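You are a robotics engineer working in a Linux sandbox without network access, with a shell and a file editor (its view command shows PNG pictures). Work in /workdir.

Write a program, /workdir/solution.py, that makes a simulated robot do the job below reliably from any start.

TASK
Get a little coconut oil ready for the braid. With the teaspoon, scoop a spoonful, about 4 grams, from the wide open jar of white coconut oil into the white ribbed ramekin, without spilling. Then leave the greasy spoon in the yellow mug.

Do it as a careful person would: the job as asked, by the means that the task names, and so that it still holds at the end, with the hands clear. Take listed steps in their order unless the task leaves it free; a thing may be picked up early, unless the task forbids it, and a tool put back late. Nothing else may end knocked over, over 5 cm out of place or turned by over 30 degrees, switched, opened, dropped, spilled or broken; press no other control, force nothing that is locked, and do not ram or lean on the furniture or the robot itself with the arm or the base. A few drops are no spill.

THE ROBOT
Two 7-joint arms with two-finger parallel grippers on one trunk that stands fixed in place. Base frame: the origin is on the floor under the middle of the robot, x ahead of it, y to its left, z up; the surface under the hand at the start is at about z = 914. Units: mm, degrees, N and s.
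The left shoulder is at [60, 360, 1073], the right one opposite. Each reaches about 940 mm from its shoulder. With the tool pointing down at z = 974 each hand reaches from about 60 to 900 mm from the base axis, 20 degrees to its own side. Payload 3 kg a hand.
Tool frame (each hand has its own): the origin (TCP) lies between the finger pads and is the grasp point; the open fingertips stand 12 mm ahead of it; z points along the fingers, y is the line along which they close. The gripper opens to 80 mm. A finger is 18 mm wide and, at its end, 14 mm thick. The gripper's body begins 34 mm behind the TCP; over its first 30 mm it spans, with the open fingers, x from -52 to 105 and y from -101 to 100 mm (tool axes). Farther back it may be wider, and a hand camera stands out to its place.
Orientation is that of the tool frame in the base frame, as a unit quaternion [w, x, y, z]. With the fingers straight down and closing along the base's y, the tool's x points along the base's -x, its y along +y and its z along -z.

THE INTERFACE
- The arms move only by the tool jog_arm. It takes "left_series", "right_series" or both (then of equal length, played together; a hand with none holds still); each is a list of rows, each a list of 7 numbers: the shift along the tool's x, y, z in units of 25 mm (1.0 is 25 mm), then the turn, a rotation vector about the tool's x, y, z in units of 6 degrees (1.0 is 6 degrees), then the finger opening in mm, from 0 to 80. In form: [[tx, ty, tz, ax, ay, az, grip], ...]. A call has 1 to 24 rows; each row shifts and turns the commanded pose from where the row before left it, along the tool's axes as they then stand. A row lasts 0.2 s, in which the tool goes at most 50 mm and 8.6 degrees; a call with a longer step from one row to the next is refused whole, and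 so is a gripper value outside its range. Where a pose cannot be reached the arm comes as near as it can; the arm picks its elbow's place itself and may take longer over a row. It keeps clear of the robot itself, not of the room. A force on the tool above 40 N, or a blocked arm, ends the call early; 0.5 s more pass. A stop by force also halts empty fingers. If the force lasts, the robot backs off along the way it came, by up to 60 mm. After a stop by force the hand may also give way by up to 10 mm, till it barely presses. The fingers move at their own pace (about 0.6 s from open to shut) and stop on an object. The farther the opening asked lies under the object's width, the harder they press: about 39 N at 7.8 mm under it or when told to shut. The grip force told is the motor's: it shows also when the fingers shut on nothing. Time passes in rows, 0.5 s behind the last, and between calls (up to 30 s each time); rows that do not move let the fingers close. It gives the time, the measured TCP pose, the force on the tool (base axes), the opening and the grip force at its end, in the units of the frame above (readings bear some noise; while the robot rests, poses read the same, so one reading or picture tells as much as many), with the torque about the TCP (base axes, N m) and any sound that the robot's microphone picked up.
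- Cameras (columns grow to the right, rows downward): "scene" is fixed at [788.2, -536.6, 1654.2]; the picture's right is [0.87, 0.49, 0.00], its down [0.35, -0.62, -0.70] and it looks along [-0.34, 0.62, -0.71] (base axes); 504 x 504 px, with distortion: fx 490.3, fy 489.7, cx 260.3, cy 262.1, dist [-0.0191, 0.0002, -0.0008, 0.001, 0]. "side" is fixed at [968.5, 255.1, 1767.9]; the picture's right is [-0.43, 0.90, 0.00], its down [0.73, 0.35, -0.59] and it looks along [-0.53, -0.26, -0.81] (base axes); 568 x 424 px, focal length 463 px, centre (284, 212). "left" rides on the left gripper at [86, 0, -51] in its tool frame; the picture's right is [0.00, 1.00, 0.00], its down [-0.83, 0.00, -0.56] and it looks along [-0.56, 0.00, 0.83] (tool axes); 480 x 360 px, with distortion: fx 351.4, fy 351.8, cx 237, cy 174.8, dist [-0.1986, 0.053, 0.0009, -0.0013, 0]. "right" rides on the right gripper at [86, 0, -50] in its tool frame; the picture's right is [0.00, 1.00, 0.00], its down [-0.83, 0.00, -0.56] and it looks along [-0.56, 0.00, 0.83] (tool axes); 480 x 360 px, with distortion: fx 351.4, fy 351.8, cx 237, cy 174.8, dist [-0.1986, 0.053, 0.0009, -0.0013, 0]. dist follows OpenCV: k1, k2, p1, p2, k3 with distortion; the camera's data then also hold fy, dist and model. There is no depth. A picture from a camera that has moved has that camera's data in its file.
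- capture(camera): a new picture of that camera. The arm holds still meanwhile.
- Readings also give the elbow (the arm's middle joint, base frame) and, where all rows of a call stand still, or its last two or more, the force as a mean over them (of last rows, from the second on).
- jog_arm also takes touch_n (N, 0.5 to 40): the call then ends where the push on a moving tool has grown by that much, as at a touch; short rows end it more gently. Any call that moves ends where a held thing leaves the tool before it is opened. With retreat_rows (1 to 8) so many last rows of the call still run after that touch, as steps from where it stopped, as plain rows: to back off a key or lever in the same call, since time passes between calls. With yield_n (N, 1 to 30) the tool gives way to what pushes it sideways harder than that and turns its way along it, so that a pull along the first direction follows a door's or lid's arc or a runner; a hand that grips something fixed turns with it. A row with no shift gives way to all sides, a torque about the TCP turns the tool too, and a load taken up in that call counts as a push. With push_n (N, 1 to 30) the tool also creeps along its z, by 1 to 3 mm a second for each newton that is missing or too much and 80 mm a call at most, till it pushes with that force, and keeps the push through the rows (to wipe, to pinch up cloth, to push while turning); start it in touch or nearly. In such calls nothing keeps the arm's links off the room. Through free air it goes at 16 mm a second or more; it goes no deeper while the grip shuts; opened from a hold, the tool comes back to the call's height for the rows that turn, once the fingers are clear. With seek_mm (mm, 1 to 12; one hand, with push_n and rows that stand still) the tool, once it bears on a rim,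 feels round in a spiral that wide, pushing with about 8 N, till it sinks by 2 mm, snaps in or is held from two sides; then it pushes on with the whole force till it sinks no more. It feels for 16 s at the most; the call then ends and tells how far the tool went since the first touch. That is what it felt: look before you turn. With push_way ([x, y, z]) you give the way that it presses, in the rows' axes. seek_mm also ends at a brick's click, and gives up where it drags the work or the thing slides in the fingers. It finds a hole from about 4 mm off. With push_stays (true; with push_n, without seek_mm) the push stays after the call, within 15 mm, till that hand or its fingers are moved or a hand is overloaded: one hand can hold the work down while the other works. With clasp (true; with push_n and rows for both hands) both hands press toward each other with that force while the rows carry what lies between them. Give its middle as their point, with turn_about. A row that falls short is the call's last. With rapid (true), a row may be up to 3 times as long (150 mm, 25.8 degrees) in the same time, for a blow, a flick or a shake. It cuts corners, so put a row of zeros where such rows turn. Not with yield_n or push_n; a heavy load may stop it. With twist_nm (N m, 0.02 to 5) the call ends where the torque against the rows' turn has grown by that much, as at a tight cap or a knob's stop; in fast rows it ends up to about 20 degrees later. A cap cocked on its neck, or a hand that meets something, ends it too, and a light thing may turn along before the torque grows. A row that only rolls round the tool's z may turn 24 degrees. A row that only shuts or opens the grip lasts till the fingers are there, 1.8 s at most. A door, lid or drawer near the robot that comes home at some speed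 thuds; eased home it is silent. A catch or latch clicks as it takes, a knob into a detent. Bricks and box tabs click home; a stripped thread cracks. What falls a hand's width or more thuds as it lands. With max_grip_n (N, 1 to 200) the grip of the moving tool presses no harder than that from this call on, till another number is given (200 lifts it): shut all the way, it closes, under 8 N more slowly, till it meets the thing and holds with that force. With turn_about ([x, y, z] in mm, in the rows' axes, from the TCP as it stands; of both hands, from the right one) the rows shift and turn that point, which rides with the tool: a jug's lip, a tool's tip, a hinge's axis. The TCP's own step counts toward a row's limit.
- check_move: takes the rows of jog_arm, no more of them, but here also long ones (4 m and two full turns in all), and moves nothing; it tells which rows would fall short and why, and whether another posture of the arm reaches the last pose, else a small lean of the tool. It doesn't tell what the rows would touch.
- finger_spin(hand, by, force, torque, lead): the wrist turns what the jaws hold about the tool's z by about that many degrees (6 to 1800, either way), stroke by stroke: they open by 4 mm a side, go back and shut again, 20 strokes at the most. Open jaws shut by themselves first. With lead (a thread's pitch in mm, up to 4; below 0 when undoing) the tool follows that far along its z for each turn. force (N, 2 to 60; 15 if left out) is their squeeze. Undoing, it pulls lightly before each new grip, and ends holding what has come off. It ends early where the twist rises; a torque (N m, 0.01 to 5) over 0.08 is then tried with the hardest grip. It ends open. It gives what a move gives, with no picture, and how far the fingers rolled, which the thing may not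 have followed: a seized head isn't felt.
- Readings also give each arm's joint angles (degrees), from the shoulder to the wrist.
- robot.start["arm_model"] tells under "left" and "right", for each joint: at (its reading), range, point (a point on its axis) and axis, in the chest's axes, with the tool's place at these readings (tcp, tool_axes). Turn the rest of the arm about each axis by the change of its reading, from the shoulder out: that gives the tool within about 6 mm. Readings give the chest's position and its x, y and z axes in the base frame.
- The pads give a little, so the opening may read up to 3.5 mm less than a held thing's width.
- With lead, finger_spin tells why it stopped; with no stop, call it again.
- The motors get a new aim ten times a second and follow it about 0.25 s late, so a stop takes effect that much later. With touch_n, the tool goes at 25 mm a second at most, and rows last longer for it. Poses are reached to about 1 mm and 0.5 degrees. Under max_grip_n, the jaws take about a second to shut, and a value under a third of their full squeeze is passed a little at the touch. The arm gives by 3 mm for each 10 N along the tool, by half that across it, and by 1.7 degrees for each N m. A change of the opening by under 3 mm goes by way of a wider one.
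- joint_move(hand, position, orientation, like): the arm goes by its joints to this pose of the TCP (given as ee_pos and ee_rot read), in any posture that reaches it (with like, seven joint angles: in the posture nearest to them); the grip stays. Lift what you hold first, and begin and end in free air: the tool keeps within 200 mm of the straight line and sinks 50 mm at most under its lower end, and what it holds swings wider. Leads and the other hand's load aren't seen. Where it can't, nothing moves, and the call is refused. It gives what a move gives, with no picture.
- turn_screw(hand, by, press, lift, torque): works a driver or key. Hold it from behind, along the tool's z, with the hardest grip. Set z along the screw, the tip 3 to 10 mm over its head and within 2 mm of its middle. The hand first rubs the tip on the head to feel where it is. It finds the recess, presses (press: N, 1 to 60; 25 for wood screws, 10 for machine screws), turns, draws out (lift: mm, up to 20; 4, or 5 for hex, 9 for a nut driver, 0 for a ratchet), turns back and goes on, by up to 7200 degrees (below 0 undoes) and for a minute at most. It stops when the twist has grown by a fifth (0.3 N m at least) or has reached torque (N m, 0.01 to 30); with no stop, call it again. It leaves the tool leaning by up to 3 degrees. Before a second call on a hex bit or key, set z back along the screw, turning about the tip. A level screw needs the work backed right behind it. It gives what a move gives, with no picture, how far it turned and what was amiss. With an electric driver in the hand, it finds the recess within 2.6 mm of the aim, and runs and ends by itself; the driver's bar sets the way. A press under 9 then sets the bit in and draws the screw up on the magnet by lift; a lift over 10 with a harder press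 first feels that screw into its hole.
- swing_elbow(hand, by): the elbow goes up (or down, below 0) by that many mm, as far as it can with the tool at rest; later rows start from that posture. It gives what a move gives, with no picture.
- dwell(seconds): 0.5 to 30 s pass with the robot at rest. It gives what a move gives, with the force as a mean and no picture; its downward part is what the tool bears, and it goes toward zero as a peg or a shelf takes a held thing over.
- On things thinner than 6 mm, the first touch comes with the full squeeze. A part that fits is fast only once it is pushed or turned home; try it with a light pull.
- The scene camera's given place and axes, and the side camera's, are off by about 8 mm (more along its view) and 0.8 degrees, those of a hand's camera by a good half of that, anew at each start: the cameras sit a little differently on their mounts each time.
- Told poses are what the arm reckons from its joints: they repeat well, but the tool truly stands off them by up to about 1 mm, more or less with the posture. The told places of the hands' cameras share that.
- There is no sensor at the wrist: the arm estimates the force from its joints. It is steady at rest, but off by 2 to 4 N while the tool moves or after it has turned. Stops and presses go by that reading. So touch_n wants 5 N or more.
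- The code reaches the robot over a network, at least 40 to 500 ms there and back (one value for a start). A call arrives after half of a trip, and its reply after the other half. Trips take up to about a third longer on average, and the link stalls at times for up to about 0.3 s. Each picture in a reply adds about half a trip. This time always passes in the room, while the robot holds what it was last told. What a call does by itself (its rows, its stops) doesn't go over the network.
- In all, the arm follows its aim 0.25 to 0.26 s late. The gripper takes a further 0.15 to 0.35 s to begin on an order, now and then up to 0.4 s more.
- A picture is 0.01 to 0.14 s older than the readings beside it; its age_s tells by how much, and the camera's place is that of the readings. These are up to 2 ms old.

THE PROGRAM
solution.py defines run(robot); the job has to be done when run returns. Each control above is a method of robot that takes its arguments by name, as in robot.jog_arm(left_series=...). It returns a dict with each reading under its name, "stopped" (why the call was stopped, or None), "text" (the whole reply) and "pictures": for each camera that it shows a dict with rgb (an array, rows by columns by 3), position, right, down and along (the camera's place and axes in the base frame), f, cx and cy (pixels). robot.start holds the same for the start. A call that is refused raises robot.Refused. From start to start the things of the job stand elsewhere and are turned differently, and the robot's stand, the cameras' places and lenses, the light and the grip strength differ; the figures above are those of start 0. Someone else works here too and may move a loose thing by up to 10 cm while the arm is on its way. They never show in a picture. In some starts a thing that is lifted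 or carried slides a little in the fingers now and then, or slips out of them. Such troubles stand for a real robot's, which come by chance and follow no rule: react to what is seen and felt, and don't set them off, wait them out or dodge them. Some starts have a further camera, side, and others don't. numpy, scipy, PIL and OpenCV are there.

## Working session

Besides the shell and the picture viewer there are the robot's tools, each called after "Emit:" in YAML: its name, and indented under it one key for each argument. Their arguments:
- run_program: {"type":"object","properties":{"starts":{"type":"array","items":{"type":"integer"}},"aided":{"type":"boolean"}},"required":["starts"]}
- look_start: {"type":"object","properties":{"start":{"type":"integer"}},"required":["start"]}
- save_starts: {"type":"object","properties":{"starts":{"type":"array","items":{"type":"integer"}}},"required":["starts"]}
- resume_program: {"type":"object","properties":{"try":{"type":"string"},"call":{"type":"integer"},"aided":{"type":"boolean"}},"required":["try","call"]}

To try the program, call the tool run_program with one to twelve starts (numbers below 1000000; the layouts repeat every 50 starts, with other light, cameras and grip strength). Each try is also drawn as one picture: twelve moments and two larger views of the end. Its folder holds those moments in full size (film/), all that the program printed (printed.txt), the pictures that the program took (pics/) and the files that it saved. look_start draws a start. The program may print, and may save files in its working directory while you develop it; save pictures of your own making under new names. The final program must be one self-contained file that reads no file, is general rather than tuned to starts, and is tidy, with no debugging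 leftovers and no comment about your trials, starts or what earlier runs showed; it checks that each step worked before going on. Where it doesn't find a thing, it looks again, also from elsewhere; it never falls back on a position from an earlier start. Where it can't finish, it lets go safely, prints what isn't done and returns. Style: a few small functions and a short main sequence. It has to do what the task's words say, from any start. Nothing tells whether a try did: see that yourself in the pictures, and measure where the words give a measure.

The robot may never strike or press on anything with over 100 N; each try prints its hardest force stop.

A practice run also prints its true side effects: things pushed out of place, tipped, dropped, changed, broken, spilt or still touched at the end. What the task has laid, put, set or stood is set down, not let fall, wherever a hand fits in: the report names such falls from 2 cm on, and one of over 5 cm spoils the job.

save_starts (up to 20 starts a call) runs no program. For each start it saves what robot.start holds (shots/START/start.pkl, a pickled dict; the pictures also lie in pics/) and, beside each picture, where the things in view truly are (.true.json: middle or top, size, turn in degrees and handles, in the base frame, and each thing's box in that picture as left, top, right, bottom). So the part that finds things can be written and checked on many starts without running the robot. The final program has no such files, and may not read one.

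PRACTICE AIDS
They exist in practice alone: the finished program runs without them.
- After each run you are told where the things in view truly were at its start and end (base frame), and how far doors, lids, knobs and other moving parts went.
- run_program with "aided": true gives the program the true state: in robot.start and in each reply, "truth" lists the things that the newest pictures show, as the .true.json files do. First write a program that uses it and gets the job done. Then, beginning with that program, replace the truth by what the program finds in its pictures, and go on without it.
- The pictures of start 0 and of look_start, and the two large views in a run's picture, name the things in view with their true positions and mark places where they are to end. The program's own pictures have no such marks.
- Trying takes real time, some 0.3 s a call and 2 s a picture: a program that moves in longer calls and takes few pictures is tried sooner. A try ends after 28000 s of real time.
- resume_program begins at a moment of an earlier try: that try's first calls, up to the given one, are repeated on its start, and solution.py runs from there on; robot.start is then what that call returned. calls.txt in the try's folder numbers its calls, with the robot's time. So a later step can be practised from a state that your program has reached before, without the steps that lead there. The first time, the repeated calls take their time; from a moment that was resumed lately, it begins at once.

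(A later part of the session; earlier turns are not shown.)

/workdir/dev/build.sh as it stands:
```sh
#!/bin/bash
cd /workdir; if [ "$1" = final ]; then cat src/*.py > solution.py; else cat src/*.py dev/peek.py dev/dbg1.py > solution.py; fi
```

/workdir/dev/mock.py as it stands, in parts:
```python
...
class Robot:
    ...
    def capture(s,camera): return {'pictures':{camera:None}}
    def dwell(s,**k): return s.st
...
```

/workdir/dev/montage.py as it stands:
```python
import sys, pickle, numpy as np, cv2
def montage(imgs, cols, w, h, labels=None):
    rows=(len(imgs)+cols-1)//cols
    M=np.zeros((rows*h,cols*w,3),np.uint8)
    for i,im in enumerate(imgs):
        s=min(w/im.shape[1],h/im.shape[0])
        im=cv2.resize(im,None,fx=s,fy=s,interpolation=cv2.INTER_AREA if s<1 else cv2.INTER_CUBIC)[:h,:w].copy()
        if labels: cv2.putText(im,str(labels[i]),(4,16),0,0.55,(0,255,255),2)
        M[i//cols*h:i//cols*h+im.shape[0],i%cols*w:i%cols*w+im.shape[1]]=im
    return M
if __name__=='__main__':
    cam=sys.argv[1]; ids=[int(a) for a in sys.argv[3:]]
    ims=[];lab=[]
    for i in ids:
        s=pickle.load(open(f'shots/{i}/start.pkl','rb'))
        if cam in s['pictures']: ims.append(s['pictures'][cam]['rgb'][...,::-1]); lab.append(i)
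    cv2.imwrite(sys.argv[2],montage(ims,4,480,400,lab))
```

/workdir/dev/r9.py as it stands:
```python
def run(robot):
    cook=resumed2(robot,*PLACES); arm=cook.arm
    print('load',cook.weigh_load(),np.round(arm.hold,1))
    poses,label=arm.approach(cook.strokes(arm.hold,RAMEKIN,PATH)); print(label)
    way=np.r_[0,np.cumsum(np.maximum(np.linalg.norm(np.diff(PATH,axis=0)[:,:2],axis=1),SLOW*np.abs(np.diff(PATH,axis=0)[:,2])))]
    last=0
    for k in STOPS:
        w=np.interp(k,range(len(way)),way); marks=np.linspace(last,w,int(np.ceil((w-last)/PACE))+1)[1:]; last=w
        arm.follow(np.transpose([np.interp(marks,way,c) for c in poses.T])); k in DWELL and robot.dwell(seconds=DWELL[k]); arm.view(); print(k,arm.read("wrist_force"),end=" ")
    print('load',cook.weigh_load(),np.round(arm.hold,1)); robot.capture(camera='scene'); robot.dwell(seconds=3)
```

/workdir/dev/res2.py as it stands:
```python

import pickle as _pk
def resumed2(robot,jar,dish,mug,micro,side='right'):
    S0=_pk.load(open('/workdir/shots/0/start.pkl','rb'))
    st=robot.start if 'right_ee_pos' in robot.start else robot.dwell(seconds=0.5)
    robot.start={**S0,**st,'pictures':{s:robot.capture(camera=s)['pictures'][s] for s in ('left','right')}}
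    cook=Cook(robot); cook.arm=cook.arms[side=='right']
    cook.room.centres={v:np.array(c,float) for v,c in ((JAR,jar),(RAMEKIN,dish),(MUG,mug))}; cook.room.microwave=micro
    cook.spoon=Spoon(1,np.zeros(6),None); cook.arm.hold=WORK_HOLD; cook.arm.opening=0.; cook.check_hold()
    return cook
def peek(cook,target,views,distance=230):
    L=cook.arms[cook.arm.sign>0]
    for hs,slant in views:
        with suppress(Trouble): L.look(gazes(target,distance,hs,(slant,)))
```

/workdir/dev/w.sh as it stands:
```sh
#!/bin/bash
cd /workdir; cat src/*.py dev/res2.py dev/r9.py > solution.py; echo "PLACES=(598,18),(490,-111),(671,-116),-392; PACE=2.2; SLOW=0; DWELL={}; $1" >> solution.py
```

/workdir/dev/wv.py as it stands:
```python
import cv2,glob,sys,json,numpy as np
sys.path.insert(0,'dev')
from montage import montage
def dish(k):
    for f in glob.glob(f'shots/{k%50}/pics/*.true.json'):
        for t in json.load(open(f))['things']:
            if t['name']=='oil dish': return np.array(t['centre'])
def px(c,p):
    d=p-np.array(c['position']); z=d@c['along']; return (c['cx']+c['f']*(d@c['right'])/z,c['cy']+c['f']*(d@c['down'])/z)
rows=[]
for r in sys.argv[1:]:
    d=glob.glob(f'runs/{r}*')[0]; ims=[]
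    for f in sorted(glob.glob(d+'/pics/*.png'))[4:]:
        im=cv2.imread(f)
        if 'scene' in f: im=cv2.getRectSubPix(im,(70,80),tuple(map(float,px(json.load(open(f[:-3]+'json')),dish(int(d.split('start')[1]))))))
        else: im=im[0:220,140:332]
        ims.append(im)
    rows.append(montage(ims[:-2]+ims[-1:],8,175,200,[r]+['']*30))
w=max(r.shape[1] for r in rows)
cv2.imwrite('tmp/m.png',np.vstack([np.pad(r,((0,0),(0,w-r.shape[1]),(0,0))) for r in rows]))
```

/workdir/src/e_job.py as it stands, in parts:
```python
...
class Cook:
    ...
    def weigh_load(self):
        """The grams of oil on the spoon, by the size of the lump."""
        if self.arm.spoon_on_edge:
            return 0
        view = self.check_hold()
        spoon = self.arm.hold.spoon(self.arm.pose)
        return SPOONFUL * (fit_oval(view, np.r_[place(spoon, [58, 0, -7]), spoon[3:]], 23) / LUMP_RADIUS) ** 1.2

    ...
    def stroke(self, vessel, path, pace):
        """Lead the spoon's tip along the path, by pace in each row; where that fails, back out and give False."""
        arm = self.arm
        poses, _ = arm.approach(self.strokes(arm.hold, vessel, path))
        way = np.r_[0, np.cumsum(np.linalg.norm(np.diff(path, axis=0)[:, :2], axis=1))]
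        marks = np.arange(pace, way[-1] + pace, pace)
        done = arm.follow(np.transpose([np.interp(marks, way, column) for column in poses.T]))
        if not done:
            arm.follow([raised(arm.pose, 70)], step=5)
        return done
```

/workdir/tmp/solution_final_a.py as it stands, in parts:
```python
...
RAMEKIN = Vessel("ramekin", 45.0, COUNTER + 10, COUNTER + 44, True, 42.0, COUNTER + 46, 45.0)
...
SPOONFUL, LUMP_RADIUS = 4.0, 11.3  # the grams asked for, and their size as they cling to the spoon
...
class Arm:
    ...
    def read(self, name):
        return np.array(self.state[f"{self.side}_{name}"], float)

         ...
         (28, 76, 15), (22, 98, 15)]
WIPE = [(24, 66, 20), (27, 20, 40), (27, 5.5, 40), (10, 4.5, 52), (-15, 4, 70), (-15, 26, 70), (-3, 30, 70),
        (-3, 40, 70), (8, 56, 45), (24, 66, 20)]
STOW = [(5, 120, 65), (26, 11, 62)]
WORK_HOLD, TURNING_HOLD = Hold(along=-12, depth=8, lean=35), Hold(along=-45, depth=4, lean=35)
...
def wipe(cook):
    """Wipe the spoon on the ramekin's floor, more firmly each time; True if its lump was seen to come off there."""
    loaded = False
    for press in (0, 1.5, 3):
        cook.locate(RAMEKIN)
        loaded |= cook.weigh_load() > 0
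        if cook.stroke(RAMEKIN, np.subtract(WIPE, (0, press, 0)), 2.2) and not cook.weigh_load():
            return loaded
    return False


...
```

View /workdir/tmp/m.png

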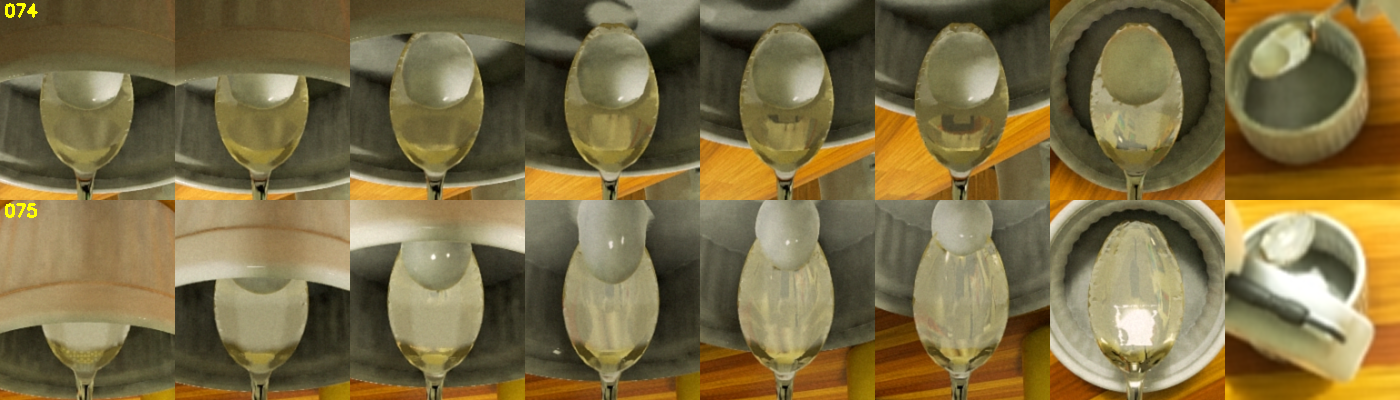

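```bash
cd /workdir && cp tmp/solution_final_a.py solution.py; cat /tmp/bash_jobs.1000/5efb5e360894/stdout; cat > dev/bw.py <<'E'
"""the picture right before each wipe"""
import glob,sys,cv2,numpy as np
sys.path.insert(0,'dev')
from montage import montage
ims=[];lab=[]
for d in sorted(sum((glob.glob(f'runs/{a}*') for a in sys.argv[1:]),[])):
    k=[l.split()[3] for l in open(d+'/calls.txt')]
    pics=[p for p in sorted(glob.glob(d+'/pics/*.png')) if '/000_' not in p]
    i=max(j for j,x in enumerate(k) if x=='dwell'); i=next(j for j in range(i,len(k)) if k[j]==k[j+1]=='capture')
    ims.append(cv2.imread(pics[k[:i].count('capture')])[0:200,155:325]); lab.append(d.split('start')[1])
cv2.imwrite('tmp/m.png',montage(ims,10,153,180,lab))
E
python dev/bw.py 062 064
```

```text
2 [ -1.  87.  -1. 107.  -1. 185.] [628. -73.]
5 [ -1. 193.  -1. 210.  -1. 257.] [ 777. -179.]
11 [ -1. 306.  -1. 323.  -1. 428.] [820. -18.]
13 [-1.  0. -1. 19.  1.  0.] [659.   6.]
15 [ -1.  33.  -1.  41.  -1. 116.] [ 660. -215.]
17 [ -1. 106.  -1. 120.  -1. 215.] [778. -56.]
18 [ -1. 111.  -1. 131.  -1. 214.] [ 778. -130.]
22 [ -1. 131.  -1. 131.  -1. 135.] [782. -41.]
23 [ -1.  53.  -1.  70.  -1. 128.] [714.   3.]
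26 [ -1.  58.  -1.  93.  -1. 167.] [ 677. -172.]
30 [ -1. 297.  -1. 320.  -1. 370.] [ 826. -283.]
31 [ -1.  94.  -1. 148.  -1. 164.] [733.  13.]
32 [ -1.  50.  -1. 102.  -1. 139.] [ 649. -181.]
34 [ -1.  55.  -1.  90.  -1. 128.] [ 656. -187.]
38 [ -1. 262.  -1. 274.  -1. 335.] [804.  53.]
39 [ -1. 248.  -1. 437.   1. 327.] [832. -31.]
41 [ -1.  74.  -1. 104.  -1. 162.] [ 786. -242.]
42 [ -1.  73.  -1.  93.  -1. 166.] [ 765. -122.]
43 [ -1. 188.  -1. 197.   1.  44.] [738.  46.]
45 [ -1. 205.  -1. 223.  -1. 275.] [781. -98.]
47 [ -1. 255.  -1. 356.   1. 560.] [838. -81.]
48 [ -1.  84.  -1. 112.  -1. 183.] [ 679. -149.]
49 [ -1. 132.  -1. 132.  -1. 183.] [778. -26.]
[-1.         34.43301662 -1.         46.2980331  -1.         99.66570234] [ -1.         305.89153479  -1.         437.2313786    1.
 560.29999975]
```

View /workdir/tmp/m.png

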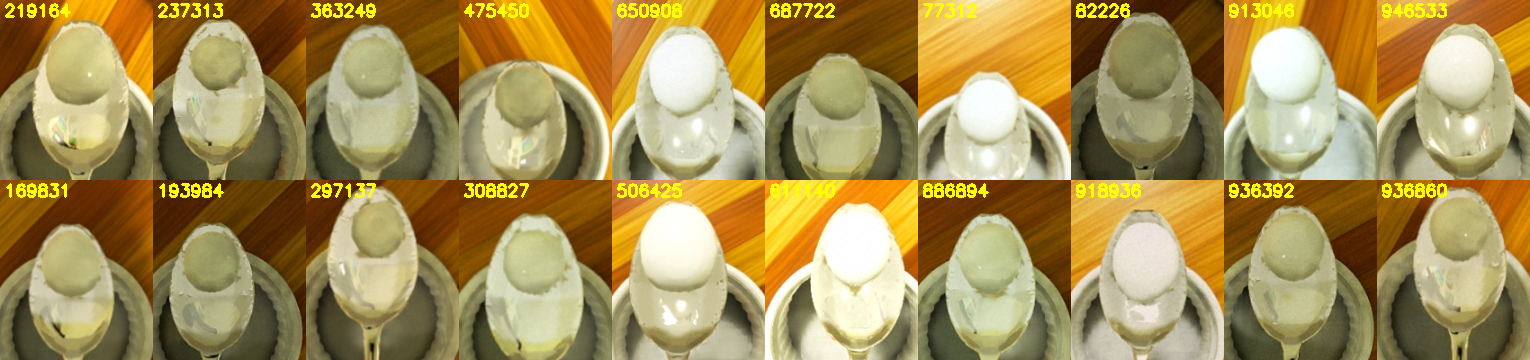

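```bash
cd /workdir && dev/w.sh "SLOW=0.7; PACE=1.6; PATH=np.add([(24,66,20),(27,20,40),(27,5.5,40),(22,4.5,68),(-15,4,70),(-15,26,70),(-3,30,70),(-3,40,70),(8,56,45),(24,66,20)],(-3,1,0)); STOPS=[2,3.5,3.75,4,4.5,5,9]"; grep -n "" runs/074*/calls.txt | tail -2
```

```text
67:67 133.8 s capture
68:68 137.5 s dwell
```

Emit:
resume_program:
  try: "064_start918936"
  call: 42

```text
start 918936: the program ran to its end; ended at 136 s after 25 calls; force stops 0; side effects: spoon is still touched; picture: runs/076_start918936/film.png
truly, at the start (base frame, mm): teaspoon middle [408.0, 152.0, 921.0], turned 168.0 degrees; coconut oil jar middle [598.0, 18.0, 954.0], turned 17.0 degrees; oil dish middle [490.0, -111.0, 937.0], turned -3.0 degrees; mug middle [654.0, -110.0, 961.0], turned 161.0 degrees; one key middle [495.0, -398.0, 1030.0], slid to -0.0 (shut 0.0, open 2.0); four key middle [494.0, -398.0, 1016.0], slid to -0.0 (shut 0.0, open 2.0); five key middle [473.0, -398.0, 1016.0], slid to -0.0 (shut 0.0, open 2.0); seven key middle [494.0, -398.0, 1000.0], slid to -0.0 (shut 0.0, open 2.0); eight key middle [473.0, -398.0, 1000.0], slid to -0.0 (shut 0.0, open 2.0); nine key middle [452.0, -398.0, 1000.0], slid to -0.0 (shut 0.0, open 2.0); stop key middle [494.0, -398.0, 985.0], slid to -0.0 (shut 0.0, open 2.0); zero key middle [473.0, -398.0, 985.0], slid to -0.0 (shut 0.0, open 2.0); microwave door middle [700.0, -411.0, 1055.0], turned to -0.0 degrees (shut 0.0, open 100.0); start key middle [452.0, -398.0, 985.0], slid to -0.0 (shut 0.0, open 2.0); door release button middle [473.0, -396.0, 956.0], slid to -0.0 (shut 0.0, open 5.0); oil bottle cap middle [950.0, 370.0, 1049.0], turned -100.0 degrees
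truly, at the end (base frame, mm): teaspoon middle [482.0, -65.0, 1004.0], turned -80.0 degrees; coconut oil jar middle [598.0, 18.0, 954.0], turned 17.0 degrees; oil dish middle [490.0, -111.0, 937.0], turned -3.0 degrees; mug middle [654.0, -110.0, 961.0], turned 161.0 degrees; top kitchen chest drawer middle [594.0, 154.0, 784.0], slid to 0.0 (shut 0.0, open 455.0); oil brush middle [870.0, 165.0, 918.0], turned -177.0 degrees; second kitchen chest drawer middle [594.0, 154.0, 640.0], slid to 0.0 (shut 0.0, open 455.0)
truly, parts that move: one key slides from 0 (shut) to 2 (open) mm: -0 at the start, -0 to -0 on the way, -0 at the end; four key slides from 0 (shut) to 2 (open) mm: -0 at the start, -0 to -0 on the way, -0 at the end; five key slides from 0 (shut) to 2 (open) mm: -0 at the start, -0 to -0 on the way, -0 at the end; seven key slides from 0 (shut) to 2 (open) mm: -0 at the start, -0 to -0 on the way, -0 at the end; eight key slides from 0 (shut) to 2 (open) mm: -0 at the start, -0 to -0 on the way, -0 at the end; nine key slides from 0 (shut) to 2 (open) mm: -0 at the start, -0 to -0 on the way, -0 at the end; stop key slides from 0 (shut) to 2 (open) mm: -0 at the start, -0 to -0 on the way, -0 at the end; zero key slides from 0 (shut) to 2 (open) mm: -0 at the start, -0 to -0 on the way, -0 at the end
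load 4.067666452837573 [-11.6   8.   35.3   0. ]
(np.float64(280.0), 0, 0)
2 [0.7 0.4 0.6] 3.5 [-0.7 -1.9 -0.2] 3.75 [-0.3 -2.1 -0.6] 4 [-1.9 -2.1 -0.5] 4.5 [-1.3  0.5 -1.1] 5 [-0.5 -0.1 -0.7] 9 [ 0.7 -0.3  1. ] load 0.0 [-11.3   8.   32.2   0. ]
```

```bash
cd /workdir && cat > solution.py <<'E'
def run(robot):
    for _ in range(5): robot.capture(camera='right')
    for _ in range(7): robot.dwell(seconds=1); robot.capture(camera='right')
    robot.capture(camera='scene')
E
```

```text
(no output)
```

Emit:
resume_program:
  try: "064_start918936"
  call: 49

```text
start 918936: the program ran to its end; ended at 126 s after 20 calls; force stops 0; side effects: spoon is still touched; picture: runs/077_start918936/film.png
truly, at the start (base frame, mm): teaspoon middle [408.0, 152.0, 921.0], turned 168.0 degrees; coconut oil jar middle [598.0, 18.0, 954.0], turned 17.0 degrees; oil dish middle [490.0, -111.0, 937.0], turned -3.0 degrees; mug middle [654.0, -110.0, 961.0], turned 161.0 degrees; one key middle [495.0, -398.0, 1030.0], slid to -0.0 (shut 0.0, open 2.0); four key middle [494.0, -398.0, 1016.0], slid to -0.0 (shut 0.0, open 2.0); five key middle [473.0, -398.0, 1016.0], slid to -0.0 (shut 0.0, open 2.0); seven key middle [494.0, -398.0, 1000.0], slid to -0.0 (shut 0.0, open 2.0); eight key middle [473.0, -398.0, 1000.0], slid to -0.0 (shut 0.0, open 2.0); nine key middle [452.0, -398.0, 1000.0], slid to -0.0 (shut 0.0, open 2.0); stop key middle [494.0, -398.0, 985.0], slid to -0.0 (shut 0.0, open 2.0); zero key middle [473.0, -398.0, 985.0], slid to -0.0 (shut 0.0, open 2.0); microwave door middle [700.0, -411.0, 1055.0], turned to -0.0 degrees (shut 0.0, open 100.0); start key middle [452.0, -398.0, 985.0], slid to -0.0 (shut 0.0, open 2.0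); door release button middle [473.0, -396.0, 956.0], slid to -0.0 (shut 0.0, open 5.0); oil bottle cap middle [950.0, 370.0, 1049.0], turned -100.0 degrees
truly, at the end (base frame, mm): teaspoon middle [484.0, -82.0, 1015.0], turned -80.0 degrees; coconut oil jar middle [598.0, 18.0, 954.0], turned 17.0 degrees; oil dish middle [490.0, -111.0, 937.0], turned -3.0 degrees; mug middle [654.0, -110.0, 961.0], turned 161.0 degrees; top kitchen chest drawer middle [594.0, 154.0, 784.0], slid to 0.0 (shut 0.0, open 455.0)
truly, parts that move: one key slides from 0 (shut) to 2 (open) mm: -0 at the start, -0 to -0 on the way, -0 at the end; four key slides from 0 (shut) to 2 (open) mm: -0 at the start, -0 to -0 on the way, -0 at the end; five key slides from 0 (shut) to 2 (open) mm: -0 at the start, -0 to -0 on the way, -0 at the end; seven key slides from 0 (shut) to 2 (open) mm: -0 at the start, -0 to -0 on the way, -0 at the end; eight key slides from 0 (shut) to 2 (open) mm: -0 at the start, -0 to -0 on the way, -0 at the end; nine key slides from 0 (shut) to 2 (open) mm: -0 at the start, -0 to -0 on the way, -0 at the end; stop key slides from 0 (shut) to 2 (open) mm: -0 at the start, -0 to -0 on the way, -0 at the end; zero key slides from 0 (shut) to 2 (open) mm: -0 at the start, -0 to -0 on the way, -0 at the end
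```

```bash
cd /workdir && cp tmp/solution_final_a.py solution.py; python dev/wv.py 076 077
```

```text
(no output)
```

View /workdir/tmp/m.png

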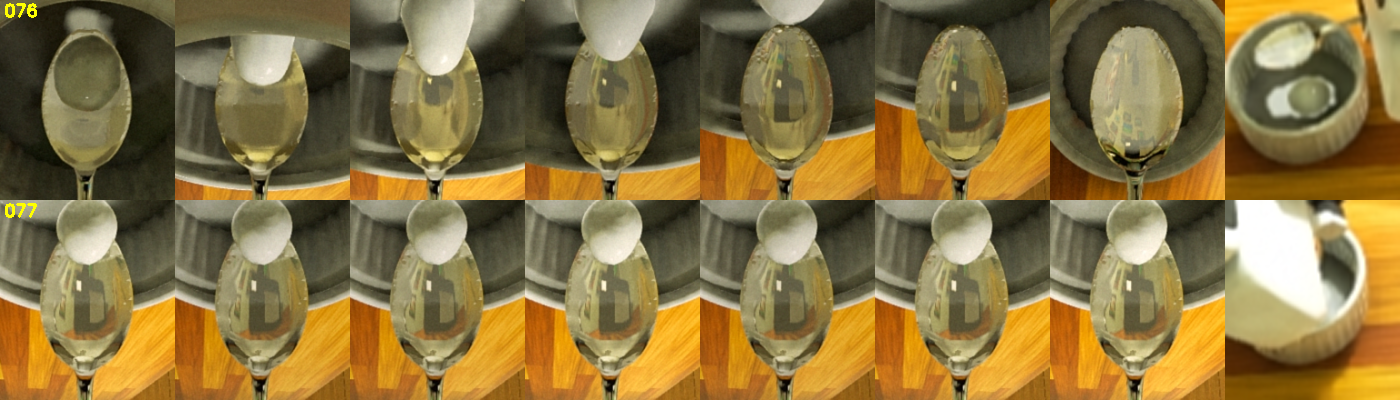

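```bash
cd /workdir && dev/w.sh "SLOW=0.7; PACE=1.6; PATH=[(-1,36,68),(25,30,68),(22,4,68),(-15,4,70),(-15,26,70),(-3,30,70),(-3,40,70),(8,56,45),(24,66,20)]; STOPS=[1,2.5,2.75,3,3.5,4,8]"; sed -i 's/cook.strokes(arm.hold,RAMEKIN,PATH))/o for o in cook.strokes(arm.hold,RAMEKIN,PATH) if o[2]==(280,0,0))/' solution.py
```

```text
(no output)
```

Emit:
resume_program:
  try: "064_start918936"
  call: 49

```text
start 918936: the program ran to its end; ended at 152 s after 25 calls; force stops 0; side effects: spoon is still touched; picture: runs/078_start918936/film.png
truly, at the start (base frame, mm): teaspoon middle [408.0, 152.0, 921.0], turned 168.0 degrees; coconut oil jar middle [598.0, 18.0, 954.0], turned 17.0 degrees; oil dish middle [490.0, -111.0, 937.0], turned -3.0 degrees; mug middle [654.0, -110.0, 961.0], turned 161.0 degrees; one key middle [495.0, -398.0, 1030.0], slid to -0.0 (shut 0.0, open 2.0); four key middle [494.0, -398.0, 1016.0], slid to -0.0 (shut 0.0, open 2.0); five key middle [473.0, -398.0, 1016.0], slid to -0.0 (shut 0.0, open 2.0); seven key middle [494.0, -398.0, 1000.0], slid to -0.0 (shut 0.0, open 2.0); eight key middle [473.0, -398.0, 1000.0], slid to -0.0 (shut 0.0, open 2.0); nine key middle [452.0, -398.0, 1000.0], slid to -0.0 (shut 0.0, open 2.0); stop key middle [494.0, -398.0, 985.0], slid to -0.0 (shut 0.0, open 2.0); zero key middle [473.0, -398.0, 985.0], slid to -0.0 (shut 0.0, open 2.0); microwave door middle [700.0, -411.0, 1055.0], turned to -0.0 degrees (shut 0.0, open 100.0); start key middle [452.0, -398.0, 985.0], slid to -0.0 (shut 0.0, open 2.0); door release button middle [473.0, -396.0, 956.0], slid to -0.0 (shut 0.0, open 5.0); oil bottle cap middle [950.0, 370.0, 1049.0], turned -100.0 degrees
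truly, at the end (base frame, mm): teaspoon middle [483.0, -68.0, 1005.0], turned -80.0 degrees; coconut oil jar middle [598.0, 18.0, 954.0], turned 17.0 degrees; oil dish middle [490.0, -111.0, 937.0], turned -3.0 degrees; mug middle [654.0, -110.0, 961.0], turned 161.0 degrees; top kitchen chest drawer middle [594.0, 154.0, 784.0], slid to 0.0 (shut 0.0, open 455.0); oil brush middle [870.0, 165.0, 918.0], turned -177.0 degrees; second kitchen chest drawer middle [594.0, 154.0, 640.0], slid to 0.0 (shut 0.0, open 455.0)
truly, parts that move: one key slides from 0 (shut) to 2 (open) mm: -0 at the start, -0 to -0 on the way, -0 at the end; four key slides from 0 (shut) to 2 (open) mm: -0 at the start, -0 to -0 on the way, -0 at the end; five key slides from 0 (shut) to 2 (open) mm: -0 at the start, -0 to -0 on the way, -0 at the end; seven key slides from 0 (shut) to 2 (open) mm: -0 at the start, -0 to -0 on the way, -0 at the end; eight key slides from 0 (shut) to 2 (open) mm: -0 at the start, -0 to -0 on the way, -0 at the end; nine key slides from 0 (shut) to 2 (open) mm: -0 at the start, -0 to -0 on the way, -0 at the end; stop key slides from 0 (shut) to 2 (open) mm: -0 at the start, -0 to -0 on the way, -0 at the end; zero key slides from 0 (shut) to 2 (open) mm: -0 at the start, -0 to -0 on the way, -0 at the end
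load 3.6393848769124446 [-11.2   8.   31.4   0. ]
(np.float64(280.0), 0, 0)
1 [-0.4  0.1 -0.6] 2.5 [-0.4  0.9  0.9] 2.75 [0.6 0.8 0.4] 3 [-0.2  0.8  1.3] 3.5 [-0.2  0.9 -0.6] 4 [0.2 0.9 0.2] 8 [-1.3 -0.8  1.9] load 0.0 [-11.    8.   26.6   0. ]
```

```bash
cd /workdir && dev/w.sh "SLOW=0.7; PACE=1.6; PATH=np.add([(24,66,20),(27,20,40),(27,5.5,40),(22,4.5,68),(-15,4,70),(-15,26,70),(-3,30,70),(-3,40,70),(8,56,45),(24,66,20)],(0,-1.5,0)); STOPS=[2,3.5,3.75,4,4.5,5,9]"
```

```text
(no output)
```

Emit:
resume_program:
  try: "064_start918936"
  call: 50

```text
start 918936: the program ran to its end; ended at 160 s after 25 calls; force stops 0; side effects: spoon is still touched; something was spilt; picture: runs/079_start918936/film.png
truly, at the start (base frame, mm): teaspoon middle [408.0, 152.0, 921.0], turned 168.0 degrees; coconut oil jar middle [598.0, 18.0, 954.0], turned 17.0 degrees; oil dish middle [490.0, -111.0, 937.0], turned -3.0 degrees; mug middle [654.0, -110.0, 961.0], turned 161.0 degrees; one key middle [495.0, -398.0, 1030.0], slid to -0.0 (shut 0.0, open 2.0); four key middle [494.0, -398.0, 1016.0], slid to -0.0 (shut 0.0, open 2.0); five key middle [473.0, -398.0, 1016.0], slid to -0.0 (shut 0.0, open 2.0); seven key middle [494.0, -398.0, 1000.0], slid to -0.0 (shut 0.0, open 2.0); eight key middle [473.0, -398.0, 1000.0], slid to -0.0 (shut 0.0, open 2.0); nine key middle [452.0, -398.0, 1000.0], slid to -0.0 (shut 0.0, open 2.0); stop key middle [494.0, -398.0, 985.0], slid to -0.0 (shut 0.0, open 2.0); zero key middle [473.0, -398.0, 985.0], slid to -0.0 (shut 0.0, open 2.0); microwave door middle [700.0, -411.0, 1055.0], turned to -0.0 degrees (shut 0.0, open 100.0); start key middle [452.0, -398.0, 985.0], slid to -0.0 (shut 0.0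, open 2.0); door release button middle [473.0, -396.0, 956.0], slid to -0.0 (shut 0.0, open 5.0); oil bottle cap middle [950.0, 370.0, 1049.0], turned -100.0 degrees
truly, at the end (base frame, mm): teaspoon middle [463.0, -78.0, 1004.0], turned -50.0 degrees; coconut oil jar middle [598.0, 18.0, 954.0], turned 17.0 degrees; oil dish middle [490.0, -111.0, 937.0], turned -3.0 degrees; mug middle [654.0, -110.0, 961.0], turned 161.0 degrees; top kitchen chest drawer middle [594.0, 154.0, 784.0], slid to 0.0 (shut 0.0, open 455.0)
truly, parts that move: one key slides from 0 (shut) to 2 (open) mm: -0 at the start, -0 to -0 on the way, -0 at the end; four key slides from 0 (shut) to 2 (open) mm: -0 at the start, -0 to -0 on the way, -0 at the end; five key slides from 0 (shut) to 2 (open) mm: -0 at the start, -0 to -0 on the way, -0 at the end; seven key slides from 0 (shut) to 2 (open) mm: -0 at the start, -0 to -0 on the way, -0 at the end; eight key slides from 0 (shut) to 2 (open) mm: -0 at the start, -0 to -0 on the way, -0 at the end; nine key slides from 0 (shut) to 2 (open) mm: -0 at the start, -0 to -0 on the way, -0 at the end; stop key slides from 0 (shut) to 2 (open) mm: -0 at the start, -0 to -0 on the way, -0 at the end; zero key slides from 0 (shut) to 2 (open) mm: -0 at the start, -0 to -0 on the way, -0 at the end
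load 1.38770315197022 [-11.3   8.   31.4   0. ]
(np.float64(310.0), 0, 0)
2 [1.4 0.9 2.5] 3.5 [0.4 0.3 0.5] 3.75 [0.1 0.2 0.9] 4 [-0.5  0.9  0.5] 4.5 [-1.1  1.  -0.4] 5 [ 0.2 -0.4 -0.5] 9 [-0.6 -1.6  0.1] load 0.0 [-10.5   8.   24.6   0. ]
```

```bash
cd /workdir && cp tmp/solution_final_a.py solution.py; python dev/wv.py 078 079
```

```text
(no output)
```

View /workdir/tmp/m.png

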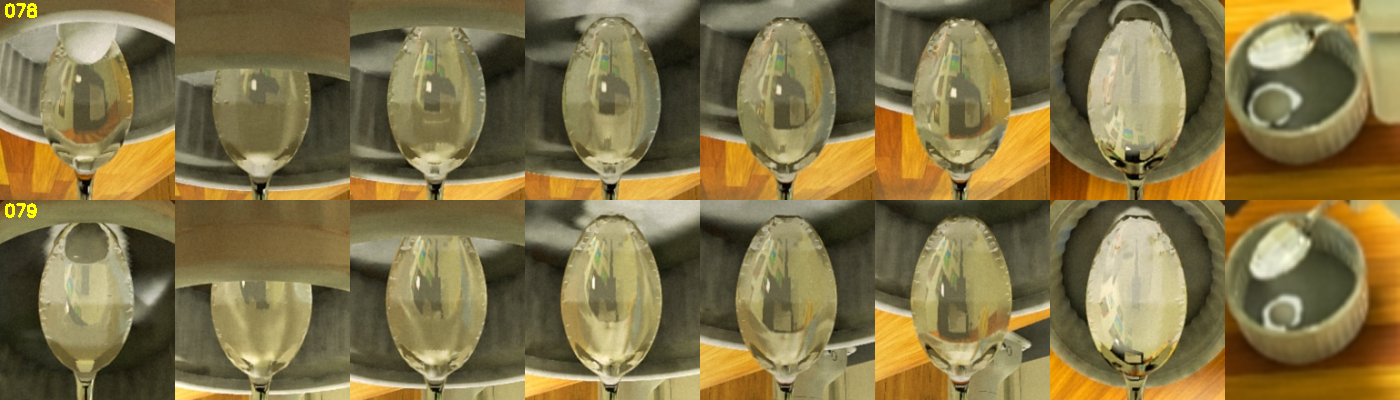

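```bash
cd /workdir && cp -r src tmp/src_a && python - <<'E'
p='src/e_job.py'; s=open(p).read()
def rep(a,b):
    global s
    assert s.count(a)==1,a
    s=s.replace(a,b)
rep('''WIPE = [(24, 66, 20), (27, 20, 40), (27, 5.5, 40), (10, 4.5, 52), (-15, 4, 70), (-15, 26, 70), (-3, 30, 70),
        (-3, 40, 70), (8, 56, 45), (24, 66, 20)]
''','''WIPE = [(24, 66, 20), (27, 20, 40), (27, 5.5, 40), (22, 4.5, 68), (-15, 4, 70), (-15, 26, 70), (-3, 30, 70),
        (-3, 58, 70)]
STEEP_WIPE = [WIPE[-1], (25, 30, 68), *WIPE[3:]]
''')
rep('''        if cook.stroke(RAMEKIN, np.subtract(WIPE, (0, press, 0)), 2.2) and not cook.weigh_load():
            return loaded
''','''        for path in (WIPE, STEEP_WIPE):  # a lump left hanging at the tip would creep under a levelled spoon
            if not cook.stroke(RAMEKIN, np.subtract(path, (0, press, 0)), 2.2):
                break
            if cook.weigh_load() < 0.6 * SPOONFUL:
                return loaded
''')
rep('''        way = np.r_[0, np.cumsum(np.linalg.norm(np.diff(path, axis=0)[:, :2], axis=1))]
''','''        ahead, rise, tilt = np.abs(np.diff(path, axis=0)).T
        way = np.r_[0, np.cumsum(np.maximum(np.hypot(ahead, rise), 0.7 * tilt))]
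''')
open(p,'w').write(s)
E
dev/build.sh; python -m py_compile solution.py && echo ok
```

```text
okTraceback (most recent call last):
  File "<stdin>", line 6, in <module>
  File "<stdin>", line 4, in rep
AssertionError: WIPE = [(24, 66, 20), (27, 20, 40), (27, 5.5, 40), (10, 4.5, 52), (-15, 4, 70), (-15, 26, 70), (-3, 30, 70),
        (-3, 40, 70), (8, 56, 45), (24, 66, 20)]
```

Emit:
run_program:
  starts: [918936,160629,898419,103854,925678,98653,338401,814332,872170,701557,640139,533347]

```text
start 918936: the program ran to its end; ended at 214 s after 113 calls; force stops 0; side effects: none; picture: runs/080_start918936/film.png
truly, at the start (base frame, mm): teaspoon middle [408.0, 152.0, 921.0], turned 168.0 degrees; coconut oil jar middle [598.0, 18.0, 954.0], turned 17.0 degrees; oil dish middle [490.0, -111.0, 937.0], turned -3.0 degrees; mug middle [654.0, -110.0, 961.0], turned 161.0 degrees; one key middle [495.0, -398.0, 1030.0], slid to -0.0 (shut 0.0, open 2.0); four key middle [494.0, -398.0, 1016.0], slid to -0.0 (shut 0.0, open 2.0); five key middle [473.0, -398.0, 1016.0], slid to -0.0 (shut 0.0, open 2.0); seven key middle [494.0, -398.0, 1000.0], slid to -0.0 (shut 0.0, open 2.0); eight key middle [473.0, -398.0, 1000.0], slid to -0.0 (shut 0.0, open 2.0); nine key middle [452.0, -398.0, 1000.0], slid to -0.0 (shut 0.0, open 2.0); stop key middle [494.0, -398.0, 985.0], slid to -0.0 (shut 0.0, open 2.0); zero key middle [473.0, -398.0, 985.0], slid to -0.0 (shut 0.0, open 2.0); microwave door middle [700.0, -411.0, 1055.0], turned to -0.0 degrees (shut 0.0, open 100.0); start key middle [452.0, -398.0, 985.0], slid to -0.0 (shut 0.0, open 2.0); door release button middle [473.0, -396.0, 956.0], slid to -0.0 (shut 0.0, open 5.0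); oil bottle cap middle [950.0, 370.0, 1049.0], turned -100.0 degrees
truly, at the end (base frame, mm): teaspoon middle [663.0, -106.0, 980.0], turned -49.0 degrees; coconut oil jar middle [598.0, 18.0, 954.0], turned 17.0 degrees; oil dish middle [490.0, -111.0, 937.0], turned -3.0 degrees; mug middle [654.0, -110.0, 961.0], turned 161.0 degrees; pizza key middle [453.0, -398.0, 1092.0], slid to -0.0 (shut 0.0, open 2.0); door release button middle [473.0, -396.0, 956.0], slid to -0.0 (shut 0.0, open 5.0); microwave middle [659.0, -569.0, 1049.0], turned 180.0 degrees; microwave door middle [700.0, -411.0, 1055.0], turned to -0.0 degrees (shut 0.0, open 100.0)
truly, parts that move: one key slides from 0 (shut) to 2 (open) mm: -0 at the start, -0 to -0 on the way, -0 at the end; four key slides from 0 (shut) to 2 (open) mm: -0 at the start, -0 to -0 on the way, -0 at the end; five key slides from 0 (shut) to 2 (open) mm: -0 at the start, -0 to -0 on the way, -0 at the end; seven key slides from 0 (shut) to 2 (open) mm: -0 at the start, -0 to -0 on the way, -0 at the end; eight key slides from 0 (shut) to 2 (open) mm: -0 at the start, -0 to -0 on the way, -0 at the end; nine key slides from 0 (shut) to 2 (open) mm: -0 at the start, -0 to -0 on the way, -0 at the end; stop key slides from 0 (shut) to 2 (open) mm: -0 at the start, -0 to -0 on the way, -0 at the end; zero key slides from 0 (shut) to 2 (open) mm: -0 at the start, -0 to -0 on the way, -0 at the end
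The spoon carries about 4.4 g of oil.
Done: a spoonful of oil in the ramekin.
Done: the spoon in the mug.

start 160629: the program ran to its end; ended at 271 s after 139 calls; force stops 0; side effects: none; picture: runs/080_start160629/film.png
truly, at the start (base frame, mm): teaspoon middle [715.0, 327.0, 921.0], turned -149.0 degrees; coconut oil jar middle [572.0, -96.0, 954.0], turned -1.0 degrees; oil dish middle [710.0, 18.0, 937.0], turned 108.0 degrees; mug middle [758.0, -298.0, 961.0], turned 146.0 degrees; pizza key middle [553.0, -398.0, 1092.0], slid to -0.0 (shut 0.0, open 2.0); potato key middle [574.0, -398.0, 1092.0], slid to -0.0 (shut 0.0, open 2.0); veg key middle [553.0, -398.0, 1078.0], slid to -0.0 (shut 0.0, open 2.0); popcorn key middle [595.0, -398.0, 1092.0], slid to -0.0 (shut 0.0, open 2.0); plate key middle [574.0, -398.0, 1078.0], slid to -0.0 (shut 0.0, open 2.0); melt key middle [553.0, -398.0, 1064.0], slid to -0.0 (shut 0.0, open 2.0); drink key middle [595.0, -398.0, 1078.0], slid to -0.0 (shut 0.0, open 2.0); soften key middle [574.0, -398.0, 1064.0], slid to -0.0 (shut 0.0, open 2.0); one minute key middle [553.0, -398.0, 1050.0], slid to -0.0 (shut 0.0, open 2.0); reheat key middle [595.0, -398.0, 1064.0], slid to -0.0 (shut 0.0, open 2.0); thirty second key middle [574.0, -398.0, 1050.0], slid to -0.0 (shut 0.0, open 2.0); ten second key middle [595.0, -398.0, 1050.0], slid to -0.0 (shut 0.0, open 2.0)
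truly, at the end (base frame, mm): teaspoon middle [782.0, -324.0, 983.0], turned 120.0 degrees; coconut oil jar middle [572.0, -96.0, 954.0], turned -1.0 degrees; oil dish middle [710.0, 18.0, 937.0], turned 108.0 degrees; mug middle [758.0, -298.0, 961.0], turned 146.0 degrees; pizza key middle [553.0, -398.0, 1092.0], slid to -0.0 (shut 0.0, open 2.0); veg key middle [553.0, -398.0, 1078.0], slid to -0.0 (shut 0.0, open 2.0); potato key middle [574.0, -398.0, 1092.0], slid to -0.0 (shut 0.0, open 2.0); melt key middle [553.0, -398.0, 1064.0], slid to -0.0 (shut 0.0, open 2.0); plate key middle [574.0, -398.0, 1078.0], slid to -0.0 (shut 0.0, open 2.0); popcorn key middle [595.0, -398.0, 1092.0], slid to -0.0 (shut 0.0, open 2.0); soften key middle [574.0, -398.0, 1064.0], slid to -0.0 (shut 0.0, open 2.0); drink key middle [595.0, -398.0, 1078.0], slid to -0.0 (shut 0.0, open 2.0); reheat key middle [595.0, -398.0, 1064.0], slid to -0.0 (shut 0.0, open 2.0); start key middle [552.0, -398.0, 985.0], slid to -0.0 (shut 0.0, open 2.0); stop key middle [594.0, -398.0, 985.0], slid to -0.0 (shut 0.0, open 2.0); harbour picture middle [463.0, -787.0, 1355.0], turned 180.0 degrees
truly, parts that move: pizza key slides from 0 (shut) to 2 (open) mm: -0 at the start, -0 to -0 on the way, -0 at the end; potato key slides from 0 (shut) to 2 (open) mm: -0 at the start, -0 to -0 on the way, -0 at the end; veg key slides from 0 (shut) to 2 (open) mm: -0 at the start, -0 to -0 on the way, -0 at the end; popcorn key slides from 0 (shut) to 2 (open) mm: -0 at the start, -0 to -0 on the way, -0 at the end; plate key slides from 0 (shut) to 2 (open) mm: -0 at the start, -0 to -0 on the way, -0 at the end; melt key slides from 0 (shut) to 2 (open) mm: -0 at the start, -0 to -0 on the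 way, -0 at the end; drink key slides from 0 (shut) to 2 (open) mm: -0 at the start, -0 to -0 on the way, -0 at the end; soften key slides from 0 (shut) to 2 (open) mm: -0 at the start, -0 to -0 on the way, -0 at the end
The spoon carries about 4.5 g of oil.
Done: a spoonful of oil in the ramekin.
Done: the spoon in the mug.

start 898419: the program ran to its end; ended at 228 s after 112 calls; force stops 0; side effects: none; picture: runs/080_start898419/film.png
truly, at the start (base frame, mm): teaspoon middle [638.0, 195.0, 921.0], turned -103.0 degrees; coconut oil jar middle [449.0, -212.0, 954.0], turned -172.0 degrees; oil dish middle [494.0, -55.0, 937.0], turned 113.0 degrees; mug middle [732.0, -101.0, 961.0], turned 13.0 degrees; pizza key middle [503.0, -448.0, 1092.0], slid to -0.0 (shut 0.0, open 2.0); potato key middle [524.0, -448.0, 1092.0], slid to -0.0 (shut 0.0, open 2.0); veg key middle [503.0, -448.0, 1078.0], slid to -0.0 (shut 0.0, open 2.0); popcorn key middle [545.0, -448.0, 1092.0], slid to -0.0 (shut 0.0, open 2.0); plate key middle [524.0, -448.0, 1078.0], slid to -0.0 (shut 0.0, open 2.0); melt key middle [503.0, -448.0, 1064.0], slid to -0.0 (shut 0.0, open 2.0); drink key middle [545.0, -448.0, 1078.0], slid to -0.0 (shut 0.0, open 2.0); soften key middle [524.0, -448.0, 1064.0], slid to -0.0 (shut 0.0, open 2.0); one minute key middle [503.0, -448.0, 1050.0], slid to -0.0 (shut 0.0, open 2.0); reheat key middle [545.0, -448.0, 1064.0], slid to -0.0 (shut 0.0, open 2.0); thirty second key middle [524.0, -448.0, 1050.0], slid to -0.0 (shut 0.0, open 2.0); ten second key middle [545.0, -448.0, 1050.0], slid to -0.0 (shut 0.0, open 2.0)
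truly, at the end (base frame, mm): teaspoon middle [711.0, -93.0, 980.0], turned -69.0 degrees; coconut oil jar middle [449.0, -212.0, 954.0], turned -172.0 degrees; oil dish middle [494.0, -55.0, 937.0], turned 113.0 degrees; mug middle [732.0, -101.0, 961.0], turned 13.0 degrees; pizza key middle [503.0, -448.0, 1092.0], slid to -0.0 (shut 0.0, open 2.0); veg key middle [503.0, -448.0, 1078.0], slid to -0.0 (shut 0.0, open 2.0); potato key middle [524.0, -448.0, 1092.0], slid to -0.0 (shut 0.0, open 2.0); melt key middle [503.0, -448.0, 1064.0], slid to -0.0 (shut 0.0, open 2.0); plate key middle [524.0, -448.0, 1078.0], slid to -0.0 (shut 0.0, open 2.0); popcorn key middle [545.0, -448.0, 1092.0], slid to -0.0 (shut 0.0, open 2.0); one minute key middle [503.0, -448.0, 1050.0], slid to -0.0 (shut 0.0, open 2.0); soften key middle [524.0, -448.0, 1064.0], slid to -0.0 (shut 0.0, open 2.0); thirty second key middle [524.0, -448.0, 1050.0], slid to -0.0 (shut 0.0, open 2.0); reheat key middle [545.0, -448.0, 1064.0], slid to -0.0 (shut 0.0, open 2.0); nine key middle [502.0, -448.0, 1000.0], slid to -0.0 (shut 0.0, open 2.0); eight key middle [523.0, -448.0, 1000.0], slid to -0.0 (shut 0.0, open 2.0)
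truly, parts that move: pizza key slides from 0 (shut) to 2 (open) mm: -0 at the start, -0 to -0 on the way, -0 at the end; potato key slides from 0 (shut) to 2 (open) mm: -0 at the start, -0 to -0 on the way, -0 at the end; veg key slides from 0 (shut) to 2 (open) mm: -0 at the start, -0 to -0 on the way, -0 at the end; popcorn key slides from 0 (shut) to 2 (open) mm: -0 at the start, -0 to -0 on the way, -0 at the end; plate key slides from 0 (shut) to 2 (open) mm: -0 at the start, -0 to -0 on the way, -0 at the end; melt key slides from 0 (shut) to 2 (open) mm: -0 at the start, -0 to -0 on the way, -0 at the end; drink key slides from 0 (shut) to 2 (open) mm: -0 at the start, -0 to -0 on the way, -0 at the end; soften key slides from 0 (shut) to 2 (open) mm: -0 at the start, -0 to -0 on the way, -0 at the end
The spoon carries about 4.2 g of oil.
Done: a spoonful of oil in the ramekin.
Done: the spoon in the mug.

start 103854: the program ran to its end; ended at 256 s after 125 calls; force stops 0; side effects: none; picture: runs/080_start103854/film.png
truly, at the start (base frame, mm): teaspoon middle [552.0, 371.0, 921.0], turned -35.0 degrees; coconut oil jar middle [387.0, 11.0, 954.0], turned 87.0 degrees; oil dish middle [565.0, -63.0, 937.0], turned -73.0 degrees; mug middle [680.0, 61.0, 961.0], turned -170.0 degrees; potato key middle [474.0, -348.0, 1092.0], slid to -0.0 (shut 0.0, open 2.0); pizza key middle [453.0, -348.0, 1092.0], slid to -0.0 (shut 0.0, open 2.0); popcorn key middle [495.0, -348.0, 1092.0], slid to -0.0 (shut 0.0, open 2.0); plate key middle [474.0, -348.0, 1078.0], slid to -0.0 (shut 0.0, open 2.0); veg key middle [453.0, -348.0, 1078.0], slid to -0.0 (shut 0.0, open 2.0); drink key middle [495.0, -348.0, 1078.0], slid to -0.0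 (shut 0.0, open 2.0); soften key middle [474.0, -348.0, 1064.0], slid to -0.0 (shut 0.0, open 2.0); melt key middle [453.0, -348.0, 1064.0], slid to -0.0 (shut 0.0, open 2.0); reheat key middle [495.0, -348.0, 1064.0], slid to -0.0 (shut 0.0, open 2.0); thirty second key middle [474.0, -348.0, 1050.0], slid to -0.0 (shut 0.0, open 2.0); one minute key middle [453.0, -348.0, 1050.0], slid to -0.0 (shut 0.0, open 2.0); ten second key middle [495.0, -348.0, 1050.0], slid to -0.0 (shut 0.0, open 2.0)
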